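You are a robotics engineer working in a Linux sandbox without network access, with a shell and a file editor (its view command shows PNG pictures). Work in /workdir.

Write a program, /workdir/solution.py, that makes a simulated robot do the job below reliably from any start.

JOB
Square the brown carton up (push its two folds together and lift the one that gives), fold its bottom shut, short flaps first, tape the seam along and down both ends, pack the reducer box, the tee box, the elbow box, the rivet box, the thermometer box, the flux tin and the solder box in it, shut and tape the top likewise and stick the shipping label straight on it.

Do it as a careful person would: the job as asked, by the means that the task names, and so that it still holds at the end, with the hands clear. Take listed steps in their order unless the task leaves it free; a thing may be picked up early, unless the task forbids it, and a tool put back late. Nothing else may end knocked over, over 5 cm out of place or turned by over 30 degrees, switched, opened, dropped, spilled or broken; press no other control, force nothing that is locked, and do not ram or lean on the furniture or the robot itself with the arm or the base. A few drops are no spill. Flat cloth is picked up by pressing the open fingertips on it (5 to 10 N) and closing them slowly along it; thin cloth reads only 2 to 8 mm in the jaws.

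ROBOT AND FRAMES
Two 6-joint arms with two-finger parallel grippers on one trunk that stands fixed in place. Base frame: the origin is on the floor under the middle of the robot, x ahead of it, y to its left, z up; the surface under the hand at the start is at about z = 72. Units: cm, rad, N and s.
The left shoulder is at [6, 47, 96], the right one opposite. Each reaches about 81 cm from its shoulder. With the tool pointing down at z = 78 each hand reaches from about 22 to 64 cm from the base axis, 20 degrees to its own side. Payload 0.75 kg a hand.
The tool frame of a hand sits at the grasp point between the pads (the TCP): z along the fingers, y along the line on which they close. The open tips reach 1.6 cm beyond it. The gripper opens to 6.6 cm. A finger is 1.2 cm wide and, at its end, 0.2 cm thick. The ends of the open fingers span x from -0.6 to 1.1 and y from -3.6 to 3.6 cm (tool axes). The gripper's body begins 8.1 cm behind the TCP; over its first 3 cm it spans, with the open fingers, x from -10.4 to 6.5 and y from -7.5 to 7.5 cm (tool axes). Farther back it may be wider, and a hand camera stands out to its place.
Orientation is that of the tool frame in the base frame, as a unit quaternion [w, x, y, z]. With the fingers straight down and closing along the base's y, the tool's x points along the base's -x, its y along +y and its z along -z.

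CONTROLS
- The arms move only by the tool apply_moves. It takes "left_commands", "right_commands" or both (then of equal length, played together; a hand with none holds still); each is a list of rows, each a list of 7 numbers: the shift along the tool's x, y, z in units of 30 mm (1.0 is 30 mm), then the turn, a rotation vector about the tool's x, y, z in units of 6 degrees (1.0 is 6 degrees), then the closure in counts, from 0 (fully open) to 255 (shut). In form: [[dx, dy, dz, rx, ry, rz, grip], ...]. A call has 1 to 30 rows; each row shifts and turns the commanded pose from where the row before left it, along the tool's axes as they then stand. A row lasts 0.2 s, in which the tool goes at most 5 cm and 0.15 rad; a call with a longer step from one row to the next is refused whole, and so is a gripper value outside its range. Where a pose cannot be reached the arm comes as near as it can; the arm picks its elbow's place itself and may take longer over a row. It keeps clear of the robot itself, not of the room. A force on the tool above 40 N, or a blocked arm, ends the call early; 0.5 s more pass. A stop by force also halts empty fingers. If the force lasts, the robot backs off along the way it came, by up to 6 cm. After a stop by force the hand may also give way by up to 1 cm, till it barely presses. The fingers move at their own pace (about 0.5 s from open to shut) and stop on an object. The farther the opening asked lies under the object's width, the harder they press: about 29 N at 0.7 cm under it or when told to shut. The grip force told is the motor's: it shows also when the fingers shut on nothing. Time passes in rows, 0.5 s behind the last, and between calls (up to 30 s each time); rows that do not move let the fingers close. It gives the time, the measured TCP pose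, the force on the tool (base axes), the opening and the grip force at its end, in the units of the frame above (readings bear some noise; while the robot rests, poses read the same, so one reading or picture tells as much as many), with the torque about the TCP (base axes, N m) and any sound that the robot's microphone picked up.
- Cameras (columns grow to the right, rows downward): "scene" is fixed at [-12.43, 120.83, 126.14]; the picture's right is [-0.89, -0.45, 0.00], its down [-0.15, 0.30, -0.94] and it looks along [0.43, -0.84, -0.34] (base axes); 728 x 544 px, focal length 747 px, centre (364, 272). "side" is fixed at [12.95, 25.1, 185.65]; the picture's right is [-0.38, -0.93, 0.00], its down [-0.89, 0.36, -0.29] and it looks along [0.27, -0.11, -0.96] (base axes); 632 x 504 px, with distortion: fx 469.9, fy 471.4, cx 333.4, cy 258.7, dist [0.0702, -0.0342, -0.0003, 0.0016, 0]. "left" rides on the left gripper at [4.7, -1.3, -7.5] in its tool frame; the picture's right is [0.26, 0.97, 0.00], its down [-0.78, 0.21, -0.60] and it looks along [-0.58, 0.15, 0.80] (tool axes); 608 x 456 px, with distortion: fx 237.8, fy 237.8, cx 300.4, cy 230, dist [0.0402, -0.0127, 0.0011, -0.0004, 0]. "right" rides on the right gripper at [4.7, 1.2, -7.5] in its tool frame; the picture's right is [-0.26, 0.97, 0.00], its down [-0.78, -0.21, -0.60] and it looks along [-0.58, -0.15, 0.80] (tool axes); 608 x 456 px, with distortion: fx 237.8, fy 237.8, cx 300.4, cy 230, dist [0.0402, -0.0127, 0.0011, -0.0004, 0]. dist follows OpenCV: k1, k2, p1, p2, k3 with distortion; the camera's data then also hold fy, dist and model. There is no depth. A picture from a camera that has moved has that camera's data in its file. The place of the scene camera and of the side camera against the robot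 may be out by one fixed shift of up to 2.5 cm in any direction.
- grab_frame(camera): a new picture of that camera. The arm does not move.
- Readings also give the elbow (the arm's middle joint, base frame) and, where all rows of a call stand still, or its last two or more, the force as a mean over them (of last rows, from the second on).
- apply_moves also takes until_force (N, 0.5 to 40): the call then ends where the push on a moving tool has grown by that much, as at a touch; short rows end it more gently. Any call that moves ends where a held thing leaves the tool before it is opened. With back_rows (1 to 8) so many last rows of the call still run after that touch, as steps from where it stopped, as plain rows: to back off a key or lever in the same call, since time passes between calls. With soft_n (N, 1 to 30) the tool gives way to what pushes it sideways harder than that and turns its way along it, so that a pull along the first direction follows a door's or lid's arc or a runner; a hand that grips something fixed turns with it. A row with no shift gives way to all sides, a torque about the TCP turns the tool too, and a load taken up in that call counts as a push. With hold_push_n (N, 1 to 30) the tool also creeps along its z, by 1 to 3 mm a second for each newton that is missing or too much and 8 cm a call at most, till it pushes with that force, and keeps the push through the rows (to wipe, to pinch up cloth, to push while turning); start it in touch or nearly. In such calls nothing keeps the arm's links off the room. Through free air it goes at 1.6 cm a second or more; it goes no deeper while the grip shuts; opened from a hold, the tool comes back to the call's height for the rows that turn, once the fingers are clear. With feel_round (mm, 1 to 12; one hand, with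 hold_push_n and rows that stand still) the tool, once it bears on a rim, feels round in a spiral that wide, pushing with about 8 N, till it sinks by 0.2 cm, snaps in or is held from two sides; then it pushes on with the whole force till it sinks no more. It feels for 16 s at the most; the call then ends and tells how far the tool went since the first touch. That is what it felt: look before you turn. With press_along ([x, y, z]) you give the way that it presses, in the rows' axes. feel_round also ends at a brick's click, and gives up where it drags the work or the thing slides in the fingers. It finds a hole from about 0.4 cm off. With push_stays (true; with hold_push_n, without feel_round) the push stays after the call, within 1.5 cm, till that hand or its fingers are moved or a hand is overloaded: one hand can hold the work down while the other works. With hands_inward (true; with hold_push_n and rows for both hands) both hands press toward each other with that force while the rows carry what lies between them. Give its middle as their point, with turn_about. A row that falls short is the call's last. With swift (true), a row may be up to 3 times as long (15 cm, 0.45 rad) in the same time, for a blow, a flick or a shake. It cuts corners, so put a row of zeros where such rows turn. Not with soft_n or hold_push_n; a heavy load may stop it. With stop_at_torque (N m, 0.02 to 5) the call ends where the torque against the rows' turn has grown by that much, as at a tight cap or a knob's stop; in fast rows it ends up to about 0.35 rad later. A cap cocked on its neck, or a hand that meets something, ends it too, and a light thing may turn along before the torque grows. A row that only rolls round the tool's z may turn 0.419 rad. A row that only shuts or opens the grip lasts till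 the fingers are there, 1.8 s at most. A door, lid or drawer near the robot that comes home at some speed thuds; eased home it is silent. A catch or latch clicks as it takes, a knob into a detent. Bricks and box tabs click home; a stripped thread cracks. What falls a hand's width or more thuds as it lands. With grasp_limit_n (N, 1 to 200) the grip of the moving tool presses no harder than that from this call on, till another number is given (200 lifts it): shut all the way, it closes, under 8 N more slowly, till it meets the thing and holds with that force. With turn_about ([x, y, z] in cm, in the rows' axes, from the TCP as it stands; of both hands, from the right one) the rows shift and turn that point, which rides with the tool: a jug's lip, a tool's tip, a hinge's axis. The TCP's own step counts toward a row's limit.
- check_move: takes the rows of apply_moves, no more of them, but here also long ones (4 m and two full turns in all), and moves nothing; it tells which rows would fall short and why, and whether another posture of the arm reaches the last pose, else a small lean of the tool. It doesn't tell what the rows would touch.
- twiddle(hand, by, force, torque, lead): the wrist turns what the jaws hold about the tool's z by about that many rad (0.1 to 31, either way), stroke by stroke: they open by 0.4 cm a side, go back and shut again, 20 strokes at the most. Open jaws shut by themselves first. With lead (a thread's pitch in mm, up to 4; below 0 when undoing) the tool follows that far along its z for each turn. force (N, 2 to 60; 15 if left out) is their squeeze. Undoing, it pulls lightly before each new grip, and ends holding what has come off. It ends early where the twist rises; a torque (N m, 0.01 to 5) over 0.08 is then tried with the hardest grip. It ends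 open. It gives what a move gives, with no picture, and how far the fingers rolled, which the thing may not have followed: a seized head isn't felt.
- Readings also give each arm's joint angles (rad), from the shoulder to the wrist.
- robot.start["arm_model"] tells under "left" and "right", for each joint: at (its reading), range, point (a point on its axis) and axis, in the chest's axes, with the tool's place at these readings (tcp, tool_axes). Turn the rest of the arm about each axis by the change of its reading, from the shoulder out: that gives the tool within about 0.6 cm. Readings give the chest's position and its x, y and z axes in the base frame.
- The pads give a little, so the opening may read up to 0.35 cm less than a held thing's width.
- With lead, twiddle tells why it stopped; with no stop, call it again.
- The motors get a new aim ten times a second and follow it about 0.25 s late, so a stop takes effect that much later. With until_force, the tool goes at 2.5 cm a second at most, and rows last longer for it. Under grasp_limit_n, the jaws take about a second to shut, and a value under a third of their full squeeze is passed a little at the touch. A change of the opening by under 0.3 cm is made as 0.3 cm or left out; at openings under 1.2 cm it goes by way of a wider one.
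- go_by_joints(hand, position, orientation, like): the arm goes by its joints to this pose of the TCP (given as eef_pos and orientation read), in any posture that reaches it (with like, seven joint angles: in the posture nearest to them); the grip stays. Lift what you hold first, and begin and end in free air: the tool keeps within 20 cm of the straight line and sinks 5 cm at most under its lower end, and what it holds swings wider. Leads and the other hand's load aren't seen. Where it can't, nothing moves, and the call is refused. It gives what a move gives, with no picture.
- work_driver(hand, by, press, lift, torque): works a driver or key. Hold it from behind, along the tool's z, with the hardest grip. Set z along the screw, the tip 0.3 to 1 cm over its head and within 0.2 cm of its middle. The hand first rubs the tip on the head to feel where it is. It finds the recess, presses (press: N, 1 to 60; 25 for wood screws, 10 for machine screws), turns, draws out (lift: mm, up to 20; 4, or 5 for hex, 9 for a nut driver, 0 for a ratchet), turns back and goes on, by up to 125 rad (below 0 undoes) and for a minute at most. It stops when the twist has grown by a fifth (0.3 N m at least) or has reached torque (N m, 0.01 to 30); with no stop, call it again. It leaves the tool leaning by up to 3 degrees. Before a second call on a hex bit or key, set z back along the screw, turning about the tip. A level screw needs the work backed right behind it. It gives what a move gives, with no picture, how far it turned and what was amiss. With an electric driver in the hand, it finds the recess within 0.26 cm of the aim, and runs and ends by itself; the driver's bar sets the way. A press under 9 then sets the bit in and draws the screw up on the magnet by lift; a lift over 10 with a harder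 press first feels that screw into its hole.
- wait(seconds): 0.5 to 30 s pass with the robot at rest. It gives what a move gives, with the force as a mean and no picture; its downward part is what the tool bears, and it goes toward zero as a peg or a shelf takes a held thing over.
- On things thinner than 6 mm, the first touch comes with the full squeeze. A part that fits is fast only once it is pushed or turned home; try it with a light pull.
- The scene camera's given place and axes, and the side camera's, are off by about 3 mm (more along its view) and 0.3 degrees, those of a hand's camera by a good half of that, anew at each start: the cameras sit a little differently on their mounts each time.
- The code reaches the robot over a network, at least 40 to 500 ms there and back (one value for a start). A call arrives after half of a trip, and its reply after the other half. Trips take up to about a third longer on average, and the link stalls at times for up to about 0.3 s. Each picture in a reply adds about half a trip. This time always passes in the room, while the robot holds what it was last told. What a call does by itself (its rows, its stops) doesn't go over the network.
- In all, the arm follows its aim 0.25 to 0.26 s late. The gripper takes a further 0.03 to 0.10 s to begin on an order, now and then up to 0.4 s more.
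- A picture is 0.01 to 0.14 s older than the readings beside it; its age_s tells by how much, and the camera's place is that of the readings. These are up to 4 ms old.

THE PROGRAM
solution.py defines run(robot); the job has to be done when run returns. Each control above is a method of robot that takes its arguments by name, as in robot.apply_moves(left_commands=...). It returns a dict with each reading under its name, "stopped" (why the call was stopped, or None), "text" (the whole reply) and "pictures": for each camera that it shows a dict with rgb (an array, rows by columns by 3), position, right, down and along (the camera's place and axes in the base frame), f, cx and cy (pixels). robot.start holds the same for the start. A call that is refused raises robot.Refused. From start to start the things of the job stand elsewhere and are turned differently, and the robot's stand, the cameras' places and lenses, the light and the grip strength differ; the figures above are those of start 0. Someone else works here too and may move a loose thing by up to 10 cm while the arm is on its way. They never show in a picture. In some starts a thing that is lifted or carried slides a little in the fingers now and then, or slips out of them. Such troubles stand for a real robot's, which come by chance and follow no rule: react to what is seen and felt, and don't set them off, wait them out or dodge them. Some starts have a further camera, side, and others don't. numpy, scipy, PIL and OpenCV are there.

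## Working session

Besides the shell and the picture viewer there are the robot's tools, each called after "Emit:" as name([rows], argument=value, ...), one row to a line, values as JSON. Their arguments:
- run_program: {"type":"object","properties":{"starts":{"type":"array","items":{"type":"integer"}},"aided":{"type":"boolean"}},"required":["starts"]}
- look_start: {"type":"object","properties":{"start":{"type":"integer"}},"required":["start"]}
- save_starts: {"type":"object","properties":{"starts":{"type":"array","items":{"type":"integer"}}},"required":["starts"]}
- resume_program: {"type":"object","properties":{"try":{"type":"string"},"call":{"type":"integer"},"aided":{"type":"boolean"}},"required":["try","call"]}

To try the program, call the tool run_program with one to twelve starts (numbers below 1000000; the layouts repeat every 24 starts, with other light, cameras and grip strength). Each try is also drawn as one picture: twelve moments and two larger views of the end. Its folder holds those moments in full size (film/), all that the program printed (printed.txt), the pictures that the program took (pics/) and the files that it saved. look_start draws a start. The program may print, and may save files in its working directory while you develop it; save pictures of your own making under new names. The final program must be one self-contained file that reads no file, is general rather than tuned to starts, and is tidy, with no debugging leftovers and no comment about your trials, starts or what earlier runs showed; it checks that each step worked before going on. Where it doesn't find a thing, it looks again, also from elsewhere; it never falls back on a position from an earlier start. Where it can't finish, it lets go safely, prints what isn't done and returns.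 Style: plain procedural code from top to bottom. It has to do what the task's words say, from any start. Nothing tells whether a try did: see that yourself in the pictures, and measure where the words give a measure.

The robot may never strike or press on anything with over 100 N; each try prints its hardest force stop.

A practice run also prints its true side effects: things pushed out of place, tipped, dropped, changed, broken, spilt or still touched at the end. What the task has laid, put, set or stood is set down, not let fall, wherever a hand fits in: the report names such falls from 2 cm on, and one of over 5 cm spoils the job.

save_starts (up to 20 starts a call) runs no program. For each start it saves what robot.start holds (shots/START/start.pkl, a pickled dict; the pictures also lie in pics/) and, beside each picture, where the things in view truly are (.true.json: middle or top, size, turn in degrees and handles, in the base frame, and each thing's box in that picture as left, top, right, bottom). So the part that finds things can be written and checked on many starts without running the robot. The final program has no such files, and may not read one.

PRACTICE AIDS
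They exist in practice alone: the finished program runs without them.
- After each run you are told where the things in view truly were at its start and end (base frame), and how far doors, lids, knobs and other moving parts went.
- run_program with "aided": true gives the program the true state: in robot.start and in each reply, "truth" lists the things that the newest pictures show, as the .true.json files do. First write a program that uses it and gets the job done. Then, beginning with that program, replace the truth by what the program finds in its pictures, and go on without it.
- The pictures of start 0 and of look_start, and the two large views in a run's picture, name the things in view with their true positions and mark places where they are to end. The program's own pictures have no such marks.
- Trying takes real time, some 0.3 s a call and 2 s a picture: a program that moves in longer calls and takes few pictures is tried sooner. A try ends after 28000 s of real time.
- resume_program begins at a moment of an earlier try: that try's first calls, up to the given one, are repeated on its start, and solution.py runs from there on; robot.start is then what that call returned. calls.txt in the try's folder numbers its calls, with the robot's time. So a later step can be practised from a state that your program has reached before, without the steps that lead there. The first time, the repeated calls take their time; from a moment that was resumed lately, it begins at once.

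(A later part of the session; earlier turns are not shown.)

View /tmp/m.png

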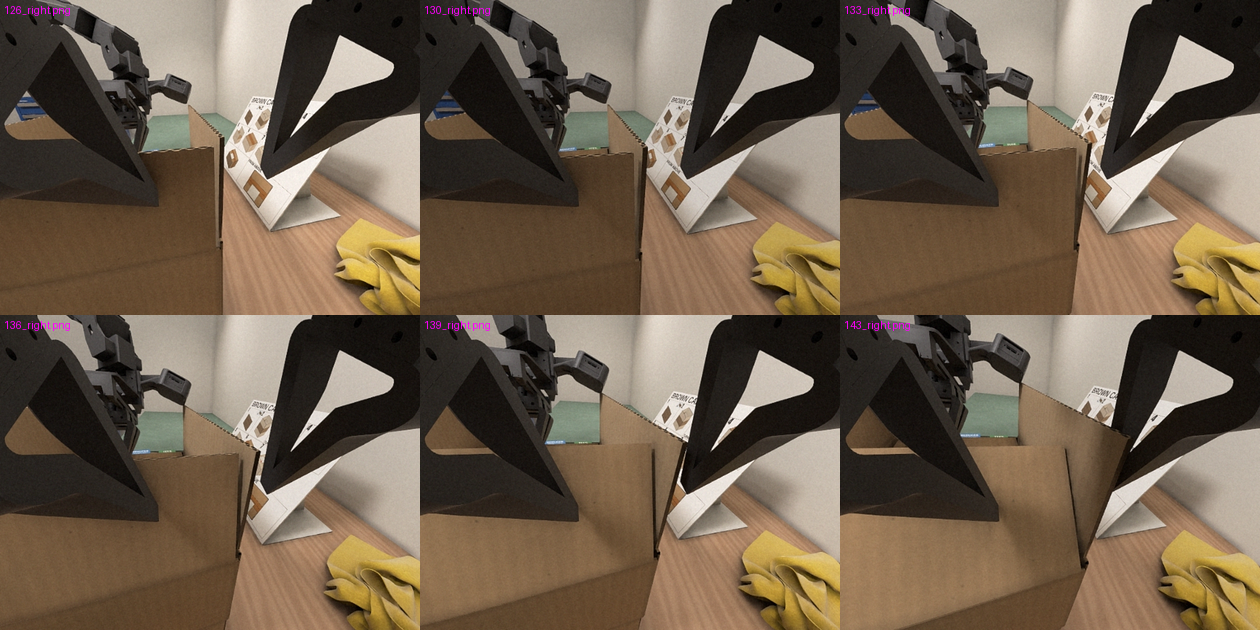

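```bash
cd /workdir; ls dev; wc -l dev/*.py; ls runs | tail -5
```

```text
cal0.py
cal1.py
dry.py
e1.py
e10.py
e11.py
e12.py
e13.py
e14.py
e15.py
e16.py
e2.py
e3.py
e4.py
e5.py
e6.py
e7.py
e8.py
e9.py
l.sh
last.sh
lib0.py
lib1.py
m.sh
mont.py
v.sh
vis0.py
   58 dev/cal0.py
   93 dev/cal1.py
   34 dev/dry.py
   40 dev/e1.py
   23 dev/e10.py
   19 dev/e11.py
   28 dev/e12.py
   21 dev/e13.py
   25 dev/e14.py
   53 dev/e15.py
   56 dev/e16.py
   14 dev/e2.py
   15 dev/e3.py
   27 dev/e4.py
   32 dev/e5.py
   19 dev/e6.py
   29 dev/e7.py
   18 dev/e8.py
   24 dev/e9.py
   18 dev/lib0.py
  306 dev/lib1.py
   13 dev/mont.py
   34 dev/vis0.py
  999 total
031_start8
032_start8
033_start8
034_start8
035_start8
```

```bash
cd /workdir; cat dev/lib1.py
```

```text
import numpy as np, cv2, time, pickle
from scipy.spatial.transform import Rotation as Rot
np.set_printoptions(precision=2, suppress=True, linewidth=160)
def A(*a): return np.array(a,float)
def q2R(q): return Rot.from_quat([q[1],q[2],q[3],q[0]]).as_matrix()
def R2q(R):
    q=Rot.from_matrix(R).as_quat(); return [float(q[3]),float(q[0]),float(q[1]),float(q[2])]
def rot(ax,deg): return Rot.from_euler(ax,deg,degrees=True).as_matrix()
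def rv(v): return Rot.from_rotvec(v).as_matrix()
def logR(R): return Rot.from_matrix(R).as_rotvec()
def unit(v): v=np.array(v,float); return v/np.linalg.norm(v)
def frame(z,y):
    z=unit(z); y=np.array(y,float); y=unit(y-z*(y@z)); return np.column_stack([np.cross(y,z),y,z])
DOWN=np.diag([-1.,1,-1])
SH={'left':A(6,47,96),'right':A(6,-47,96)}
L1=np.hypot(30,5.955); A1=np.arctan2(5.955,30); L2=30.0; L3=19.97
LO=A(-3.054,-1.815,0.035,-3.054,-1.8326,-3.054); HI=A(3.054,1.2217,3.1067,3.054,2.199,3.054)
GIVE=np.radians(A(.78,.2,.17,1.5,.33,1.5))
def Rz(a): c,s=np.cos(a),np.sin(a); return np.array([[c,-s,0],[s,c,0],[0,0,1]])
def Ry(a): c,s=np.cos(a),np.sin(a); return np.array([[c,0,s],[0,1,0],[-s,0,c]])
def fk(h,q,full=False):
    s=1 if h=='right' else -1
    B=Rz(s*q[0]); e=SH[h]+B@Ry(q[1]+A1)@A(0,0,L1)
    F=B@Ry(q[1]+q[2]); w=e+F@A(0,0,L2)
    R=F@Rz(s*q[3])@Ry(q[4])@Rz(s*q[5])
    return (w+R@A(0,0,L3),R,e,w) if full else (w+R@A(0,0,L3),R)
def ik(h,p,R,near=None):
    s=1 if h=='right' else -1
    w=p-L3*R[:,2]-SH[h]; d=np.linalg.norm(w)
    if d>L1+L2-1e-6: return None
    az=np.arctan2(w[1],w[0]); ph=np.arctan2(np.hypot(w[0],w[1]),w[2])
    a=ph-np.arccos((L1*L1+d*d-L2*L2)/(2*L1*d)); b=ph+np.arccos((L2*L2+d*d-L1*L1)/(2*L2*d))
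    M=(Rz(az)@Ry(b)).T@R
    out=[]
    for sg in (1,-1):
        q5=sg*np.arccos(np.clip(M[2,2],-1,1)); q4=np.arctan2(sg*M[1,2],sg*M[0,2]); q6=np.arctan2(sg*M[2,1],-sg*M[2,0])
        out.append(A(s*az,a-A1,b-a+A1,s*q4,q5,s*q6))
    if near is None: return out[0]
    return min(out,key=lambda q:np.abs(q-near).sum())
def q6(r,h): return np.delete(np.array(r[h+'_joint angles']),2)
class S: pass
OFFS={8:([-1.2,-.76,.7,4.08,-1.45,2.02],[-.99,-.53,.65,4.11,-1.88,-.7]),11:([-.6,.75,-1.27,1.24,2.47,2.47],[.33,.35,.75,.27,-2.7,-.17])}
def init(robot,start=None):
    S.robot=robot; S.r=robot.start; S.cmd={}; S.q={}; S.grip={}; S.log=[]; S.obst={}; S.push={}; S.rec=[]; S.n=0; S.T={}; S.pics={}; S.fresh=[]; S.sent={}; S.sgn={h:np.zeros(6) for h in SH}; S.bias={h:np.zeros(6) for h in SH}
    S.off={h:np.radians(OFFS[start][i]) if start is not None else np.zeros(6) for i,h in enumerate(SH)}
    for h in SH:
        sync(h); S.grip[h]=0 if S.r[h+'_opening']>6.4 else (255 if S.r[h+'_grasp_force']>5 or S.r[h+'_opening']<0.1 else gcount(S.r[h+'_opening']))
    upd(robot.start)
def gcount(w): return float(np.clip(255*(1-w/6.6),0,255))
def upd(g):
    for t in g.get('truth') or []: S.T[t['name'].replace('brown carton ','')]=t
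def meas(h): return fk(h,q6(S.r,h)+S.off[h])
def sync(h): S.push[h]=np.zeros(3); S.cmd[h]=meas(h); S.q[h]=q6(S.r,h)+S.off[h]; S.sent[h]=fk(h,q6(S.r,h))
def lead(h,q,sgn):
    T=4.4*np.hypot(*(fk(h,q,True)[3]-SH[h])[:2])/42
    return np.radians(A(.12,.15+.09*T,.47,.2,.25,.12)*sgn-A(0,.1*T,0,0,0,0))
def force(h): return np.array(S.r[h+'_wrist_force'])
def note(*a):
    with open('log.txt','a') as f: print(*a,file=f)
def show(tag,*hs):
    s=f"[{S.n} {S.r['clock']:.0f}] {tag}"
    for h in hs:
        p,R=meas(h); s+=f" {h[0]} p{p.round(1)} d{(p-S.cmd[h][0]).round(1)} a{np.degrees(np.linalg.norm(logR(R@S.cmd[h][1].T))):.0f} F{force(h).round(0)} o{S.r[h+'_opening']:.1f} q{q6(S.r,h).round(1)}"
    if S.r['stopped']: s+=' STOP '+S.r['stopped'][11:80]
    if 'short' in S.r['text']: s+=' SHORT '+[l for l in S.r['text'].split('\n') if 'short' in l][0][55:170]
    for l in S.r['text'].split('\n'):
        if 'sound' in l or 'heard' in l: s+=' '+l
    note(' '.join(s.split()).replace('[ ','['))
def solve(h,p,R,near):
    for k in range(40):
        q=ik(h,p,R,near)
        if q is not None: break
        p=p+0.3*unit(SH[h]-(p-L3*R[:,2]))
    if k: note('   beyond reach',h,p.round(1),k*0.3)
    alt=q.copy(); alt[3]+=np.pi; alt[4]*=-1; alt[5]+=np.pi
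    for c in (q,alt):
        for j in (3,5): c[j]+=2*np.pi*np.round((near[j]-c[j])/(2*np.pi))
    q=min(q,alt,key=lambda c:np.abs(c-near).sum())
    if (q-S.off[h]<LO).any() or (q-S.off[h]>HI).any(): note('   limit',h,q)
    return q
def play(tr,tag='',free=False,**kw):
    """tr: hand -> list of (q,grip), one per row; q true joint angles"""
    n=max(len(v) for v in tr.values())
    for h,v in tr.items():
        w=min((clear(h,*fk(h,q),6.6*(1-g/255))+(i,) for i,(q,g,f) in enumerate(v)))
        if w[0]<0.3: note(f'   CLEAR {h} {w[0]:.1f} {w[1]} row {w[2]}')
        if getattr(S,'P',None) is not None:
            w=min(bclear(h,*fk(h,q),S.P)+(i,) for i,(q,g,f) in enumerate(v))
            if w[0]<0.4: note(f'   BOXCLEAR {tag} {h} {w}')
    w=min(hclear(*[fk(h,tr[h][min(i,len(tr[h])-1)][0] if h in tr else S.q[h]) for h in SH])+(i,) for i in range(n))
    if w[0]<1: note(f'   HANDCLEAR {tag} {w}')
    for i0 in range(0,n,30):
        args={}; sent={}
        for h,v in tr.items():
            v=(v+[v[-1]]*n)[:n][i0:i0+30]; sent[h]=[S.sent[h]]; rows=[]
            for q,g,f in v:
                S.sgn[h]=np.clip(S.sgn[h]+(q-S.q[h])/0.002,-1,1); S.q[h]=q; S.grip[h]=g
                p0,R0=sent[h][-1]; S.push[h]=f; p,R=fk(h,np.clip(q-S.off[h]-S.bias[h]+lead(h,q,S.sgn[h])+(GIVE*(jac(h,q)[:3].T@f) if f.any() else 0),LO+0.004,HI-0.004))
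                d=R0.T@(p-p0); w=logR(R0.T@R); d*=min(1,4.95/(np.linalg.norm(d)+1e-9)); w*=min(1,0.149/(np.linalg.norm(w)+1e-9))
                rows.append([*map(float,d/3),*map(float,np.degrees(w)/6),float(g)]); sent[h].append((p0+R0@d,R0@rv(w)))
            args[h+'_commands']=rows; S.sent[h]=sent[h][-1]; S.cmd[h]=fk(h,S.q[h])
        S.r=S.robot.apply_moves(**args,**kw); S.n+=1
        why=S.r['stopped'] or ''
        if not why:
            for h in tr: S.rec.append((h,ik(h,*S.sent[h],q6(S.r,h)),q6(S.r,h),force(h),np.array(S.r[h+'_wrist_torque'])))
        for h in tr:
            if why or h+' hand out of reach' in S.r['text']: sync(h)
            if "row's line" in why:
                k=min(int(why.split('row ')[1].split()[0]),len(sent[h])-1); (a,_),(b,R)=sent[h][k-1],sent[h][k]
                if np.linalg.norm(b-a)>1e-3: u=unit(b-a); S.sent[h]=(a+u*((S.sent[h][0]-a)@u),R)
        show(tag,*tr)
        if 'SHORT' in open('log.txt').read().split('\n')[-2]:
            for h in tr: sync(h)
        if why: return False
    if free:
        for h in tr: S.bias[h]+=0.6*np.clip(q6(S.r,h)+S.off[h]-S.q[h],-0.02,0.02)*A(1,1,1,0.3,1,0.3)
    return True
def go(tag='',step=4.0,ang=0.125,n=None,hold=0,kw={},joint=False,free=False,**way):
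    """way: hand -> list of (p,R[,grip]) waypoints (same count for both hands)"""
    tr={h:[] for h in way}; cur={h:(*S.cmd[h],S.grip[h],S.push[h]) for h in way}; qc={h:S.q[h] for h in way}
    way={h:(v if isinstance(v,list) else [v]) for h,v in way.items()}
    for k in range(max(len(v) for v in way.values())):
        nx={}
        for h,v in way.items():
            w=v[min(k,len(v)-1)]
            nx[h]=(cur[h][0] if w[0] is None else np.array(w[0],float),cur[h][1] if len(w)<2 or w[1] is None else w[1],w[2] if len(w)>2 and w[2] is not None else cur[h][2],np.array(w[3],float) if len(w)>3 else np.zeros(3))
        if joint:
            qt={h:(joint[h] if isinstance(joint,dict) and h in joint else ik(h,*nx[h][:2],qc[h]*A(1,1,1,0.5,3,0.5))) for h in way}; m=1
            for h in way:
                if qt[h][4]*qc[h][4]<0: hop(h,qt[h]); qc[h]=qt[h]
            for h in way:
                F=[fk(h,qc[h]+(qt[h]-qc[h])*s) for s in np.linspace(0,1,21)]
                m=max(m,*[int(np.ceil(20*max(np.linalg.norm(b[0]-a[0])/step,np.linalg.norm(logR(a[1].T@b[1]))/ang))) for a,b in zip(F,F[1:])],int(np.abs(qt[h]-qc[h]).max()/0.16))
            for h in way:
                tr[h]+=[(qc[h]+(qt[h]-qc[h])*i/m,nx[h][2],nx[h][3]) for i in range(1,m+1)]; qc[h]=qt[h]
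        else:
            m=n or max(1,*[int(np.ceil(max(np.linalg.norm(nx[h][3]-cur[h][3])/3,np.linalg.norm(nx[h][0]-cur[h][0])/step,np.linalg.norm(logR(cur[h][1].T@nx[h][1]))/ang))) for h in way])
            for h in way:
                d=logR(cur[h][1].T@nx[h][1])
                for i in range(1,m+1):
                    qc[h]=solve(h,cur[h][0]+(nx[h][0]-cur[h][0])*i/m,cur[h][1]@rv(d*i/m),qc[h]); tr[h].append((qc[h],nx[h][2],cur[h][3]+(nx[h][3]-cur[h][3])*i/m))
        cur=nx
    for h in tr: tr[h]+=[tr[h][-1]]*hold
    return play(tr,tag,free,**kw)
def settle(*hs,tol=0.2):
    for it in range(2):
        bad=[h for h in hs if np.linalg.norm(meas(h)[0]-S.cmd[h][0])>tol]
        if not bad: break
        for h in bad:
            e=S.q[h]-q6(S.r,h)-S.off[h]; S.sgn[h]=np.where(np.abs(e)>0.002,np.sign(e),S.sgn[h])
        play({h:[(S.q[h],S.grip[h],S.push[h])]*2 for h in bad},'settle',True)
def snap(*cams):
    for c in cams:
        g=S.robot.grab_frame(camera=c); S.n+=1; upd(g); S.pics[c]=g['pictures'][c]; S.fresh=[t['name'].replace('brown carton ','') for t in g.get('truth') or []]
    return S.pics[cams[-1]]
def state():
    s=''
    for k in S.fresh:
        t=S.T[k]
        if 'now' in t: s+=f" {k.replace(' flap','').replace('bottom','b').replace('top','t')}={t['now']:.0f}"
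        if k in('brown carton','red tape gun'): s+=f" {k}:{t['centre']} y{t['yaw']} t{t.get('tilt')} {t['size']}"
    note('   truth',s)
def hand(az,tilt,roll=0):
    """tool leaning by tilt from straight down toward azimuth az; roll 0: camera mount on the leading side"""
    return rot('z',az)@rot('y',-tilt)@DOWN@rot('z',roll)
def tip(p,R): return np.array(p,float)-1.6*R[:,2]
Z=A(0,0,1)
def keep(*cams):
    snap(*cams)
    S.log.append(dict(n=S.n,r={k:v for k,v in S.r.items() if k not in('pictures','truth')},cmd=dict(S.cmd),pics={c:S.pics[c] for c in cams},T={k:S.T[k] for k in S.fresh}))
def dump(): pickle.dump(S.log,open('keep.pkl','wb')); pickle.dump(S.rec,open('rec.pkl','wb'))

def ck(name):
    note('CHECKPOINT',name,'call',S.n)
    pickle.dump({k:v for k,v in vars(S).items() if k[0]!='_' and k not in('robot','r','log','pics','rec')},open(f'ck_{name}.pkl','wb'))
def resume(robot,run,name):
    init(robot)
    for k,v in pickle.load(open(f'/workdir/runs/{run}/ck_{name}.pkl','rb')).items(): setattr(S,k,v)
def jac(h,q):
    p,R=fk(h,q); J=np.zeros((6,6))
    for j in range(6):
        p2,R2=fk(h,q+1e-5*np.eye(6)[j]); J[:3,j]=(p2-p)/1e-3; J[3:,j]=logR(R2@R.T)/1e-5
    return J

def grid(*ax): return np.stack(np.meshgrid(*ax,indexing='ij'),-1).reshape(-1,3)
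def handpts(h,w):
    P=[(a*(0.6+0.36*min(s,6)),b*(w/2+c*(0.2+0.4*min(s,6))),1.6-s) for s in (0,1,2,3,4,5,6,8) for a in(-1,1) for b in(-1,1) for c in(0,1)]
    cy=1.2 if h=='right' else -1.3
    return np.vstack([P,grid([-2.3,2.3],np.linspace(-7.5,7.5,7),[-8.1,-10.5]),grid([-2.5,2.5],[-3,3],[-12,-15,-18,-21]),
        grid([4.4,6.6],[cy-1,cy+1],[-7,-9]),grid([-6,-8.5,-10.8],[-2.2,2.2],[-10.3,-13.5])])
def boxdist(P,b):
    c,R,s=b; d=np.abs((P-c)@R)-np.array(s)/2
    return np.linalg.norm(np.maximum(d,0),axis=1)+np.minimum(d.max(1),0)
def clear(h,p,R,w,obst=None):
    P=handpts(h,w)@R.T+p
    return min([(P[64:,2].min()-72,'table')]+[(boxdist(P,b).min(),k) for k,b in (obst or S.obst).items()])
ITEMS=['reducer box','tee box','elbow box','rivet box','thermometer box','flux tin','solder box']
def obstacles():
    for k in ITEMS+['order board','tape board']:
        if k in S.T: t=S.T[k]; S.obst[k]=(A(*t['centre']),rot('z',t['yaw']),t['size'])
    if 'red tape gun' in S.T:
        t=S.T['red tape gun']; R=rot('z',t['yaw']); c=A(*t['centre'])
        S.obst['roll']=(c+R@A(1.5,1,0),R,(9.5,10.5,5.8)); S.obst['handle']=(c+R@A(-9.4,-1.8,0),R,(12,3.4,3.4))
    S.obst["platform"]=(A(-10,0,73),np.eye(3),(54,130,20))
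def cart():
    c=S.T['brown carton']; C=A(*c['centre']); C[2]=72; ex=rot('z',c['yaw'])@A(1,0,0)
    return C,ex,np.cross(Z,ex),c['yaw']
def at(p,R,g=None,f=(0,0,0)): return (tip(p,R),R,g,f)
def edge(p,R,g=None,f=(0,0,0)): return (np.array(p,float)-R@A(-0.6,0,1.6),R,g,f)

def branches(h,poses):
    """joint paths of both wrist postures along the poses, each with its margin (rad) to limits and singularity"""
    out=[]; P=[poses[0][:2]]
    for a,b in zip(poses,poses[1:]):
        d=logR(a[1].T@b[1]); m=int(max(np.linalg.norm(d)/0.15,np.linalg.norm(b[0]-a[0])/3))+1
        P+=[(a[0]+(b[0]-a[0])*i/m,a[1]@rv(d*i/m)) for i in range(1,m+1)]
    q0=ik(h,*P[0])
    if q0 is None: return [(-9,None)]
    for fl in (0,1):
        q=q0.copy()
        if fl: q[3]-=np.pi*np.sign(q[3]); q[4]*=-1; q[5]-=np.pi*np.sign(q[5])
        Q=[q]
        for p,R in P[1:]:
            q=ik(h,p,R,Q[-1])
            if q is None: return [(-9,None)]
            alt=q.copy(); alt[3]+=np.pi; alt[4]*=-1; alt[5]+=np.pi
            for c in (q,alt):
                for j in (3,5): c[j]+=2*np.pi*np.round((Q[-1][j]-c[j])/(2*np.pi))
            Q.append(min(q,alt,key=lambda c:np.abs(c-Q[-1]).sum()))
        Q=np.array(Q); Qr=Q-S.off[h]
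        out.append((min((Qr-LO).min(),(HI-Qr).min(),np.abs(Q[:,4]).min()*1.5),Q))
    return sorted(out,key=lambda o:-o[0])

ROLLER=A(14.2,-5.1,0); GRIPAT=A(-5.8,-1.8,-0.8)
def gunpose(p,az,beta):
    """gun frame (origin, axes u v n) with the roller axis at p, travelling toward azimuth az, handle raised by beta"""
    X=rot('z',az)@A(1,0,0); b=np.radians(beta); u=-X*np.cos(b)-Z*np.sin(b); v=-X*np.sin(b)+Z*np.cos(b)
    G=np.column_stack([u,v,np.cross(u,v)]); return np.array(p,float)-G@ROLLER,G
def inhand(tau=56):
    t=np.radians(tau); u=A(-np.cos(t),0,np.sin(t)); v=A(0,1,0); return np.column_stack([u,v,np.cross(u,v)])
GUNC=A(-4.65,1.6,5.0)
def gunhand(p,az,beta):
    o,G=gunpose(p,az,beta); R=G@inhand().T; return o-R@GUNC,R
def gstate():
    t=S.T['red tape gun']; p,R=meas('right'); note('   gun',{k:v for k,v in t.items() if k in('centre','yaw','tilt')},'in hand',(R.T@(A(*t['centre'])-p)).round(1),(R.T@(A(*t['handles'][0])-p)).round(1),[k for k in S.fresh if 'tape' in k])
def boxpose():
    """centre of the tube and its axes (long, toward the top, toward the back wall)"""
    c=S.T['brown carton']; C=A(*c['centre']); ex=rot('z',c['yaw'])@A(1,0,0); d=A(*S.T['inside']['centre' if 'centre' in S.T['inside'] else 'top'])-C
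    d-=ex*(d@ex); n=rv(-ex*np.arctan2(4.4,8.6))@unit(d)
    return C+8.675*n,np.column_stack([ex,np.cross(n,ex),n])
def wallhand(inward,w,gam=50):
    """tool whose fingertips' line lies in a wall; w: the way the fingers point within the wall"""
    g=np.radians(gam); return frame(np.sin(g)*inward+np.cos(g)*w,np.cross(inward,w))
def plan(**paths):
    """paths: hand -> poses; picks the wrist posture with most room and gives its first joint angles"""
    out={}
    for h,P in paths.items():
        b=branches(h,P); note('   plan',h,[round(x[0],2) for x in b])
        good=[x for x in b if x[0]>min(0.25,b[0][0]-1e-9)]
        out[h]=min(good,key=lambda x:np.abs(x[1][0]-S.q[h]).sum()+3*(x[1][0][4]*S.q[h][4]<0))[1][0]
    return out
def again(robot,start,n):
    init(robot,start); S.n=n; snap('side'); obstacles()
def boxpose():
    """centre of the tube and its axes (long, toward the top, toward the back wall)"""
    c=S.T['brown carton']; C=A(*c['centre']); ex=rot('z',c['yaw'])@A(1,0,0)
    if 'back wall' in S.fresh: O=(C+A(*S.T['back wall']['centre']))/2
    elif 'left wall' in S.fresh: O=A(*S.T['left wall']['centre'])+12.175*ex
    else: O=A(*S.T['right wall']['centre'])-12.175*ex
    d=O-C; n=unit(d-ex*(d@ex))
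    return O,np.column_stack([ex,np.cross(n,ex),n])

class Box:
    """O: middle of the upper hinge plane; X along the seam toward the left hand's end; Y toward the back flap"""
    def __init__(b,O,az): b.O=np.array(O,float); b.az=az; b.X=rot('z',az)@A(1,0,0); b.Y=np.cross(b.X,Z)
    def p(b,x,y,z): return b.O+x*b.X+y*b.Y+z*Z
    def pts(b,left=0,right=0,back=0,front=0):
        P=[]
        for s,a,half,off,U,V in((1,left,8.2,12,b.X,b.Y),(-1,right,8.2,12,b.X,b.Y),(1,back,11.7,8.5,b.Y,b.X),(-1,front,11.7,8.5,b.Y,b.X)):
            t=np.radians(a)
            for v in np.linspace(-half,half,25):
                P+=[b.O+s*U*(off+0.17-r*np.sin(t))+v*V+r*np.cos(t)*Z for r in (0,2,4,6,7,8,8.5)]+[b.O+s*U*(off+0.35)+v*V-d*Z for d in(2,4,6,8,10)]
        return np.array(P)
def seen():
    O,B=boxpose(); az=S.T['brown carton']['yaw']%180
    return Box(O+5.05*Z,az)
def parts(h):
    cy=1.2 if h=='right' else -1.3
    return dict(rail=((-2.5,-7.5,-10.7),(2.5,7.5,-8.1)),cube=((4.2,cy-1.2,-9.4),(6.6,cy+1.2,-6.8)),link=((2.5,cy-1.2,-10.7),(5.5,cy+1.2,-8.5)),mount=((-10.8,-2.4,-13.8),(-2.5,2.4,-10.2)),body=((-2.8,-3,-22),(2.8,3,-10.5)))
def bclear(h,p,R,P):
    Q=(P-p)@R; out=[]
    for k,(lo,hi) in parts(h).items():
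        d=np.maximum(A(*lo)-Q,Q-A(*hi)); out.append((round(float((np.linalg.norm(np.maximum(d,0),axis=1)+np.minimum(d.max(1),0)).min()),1),k))
    return min(out)
def hclear(l,r):
    P=np.vstack([grid(*[np.linspace(a,b,5) for a,b in zip(lo,hi)]) for lo,hi in parts('right').values()]+[handpts('right',3)[:64]])@r[1].T+r[0]
    return bclear('left',l[0],l[1],P)
def back(w,d,up=0): return (w[0]-d*w[1][:,2]+up*Z,)+tuple(w[1:3])

def hop(h,q):
    qr=np.clip(q-S.off[h]-S.bias[h],LO+0.004,HI-0.004); p,R=fk(h,qr)
    S.r=S.robot.go_by_joints(hand=h,position=[float(v) for v in p],orientation=R2q(R),like=[float(v) for v in np.insert(qr,2,0)]); S.n+=1
    S.q[h]=q; S.cmd[h]=fk(h,q); S.sent[h]=(p,R); S.push[h]=np.zeros(3); show('hop',h)
def crease(a,r,k=0.8,rest=None):
    """force (N) that holds a flap at angle a at r cm from its hinge"""
    return k*max(0,min(0.427*a+4.9,a-(rest or 0)))/r
```

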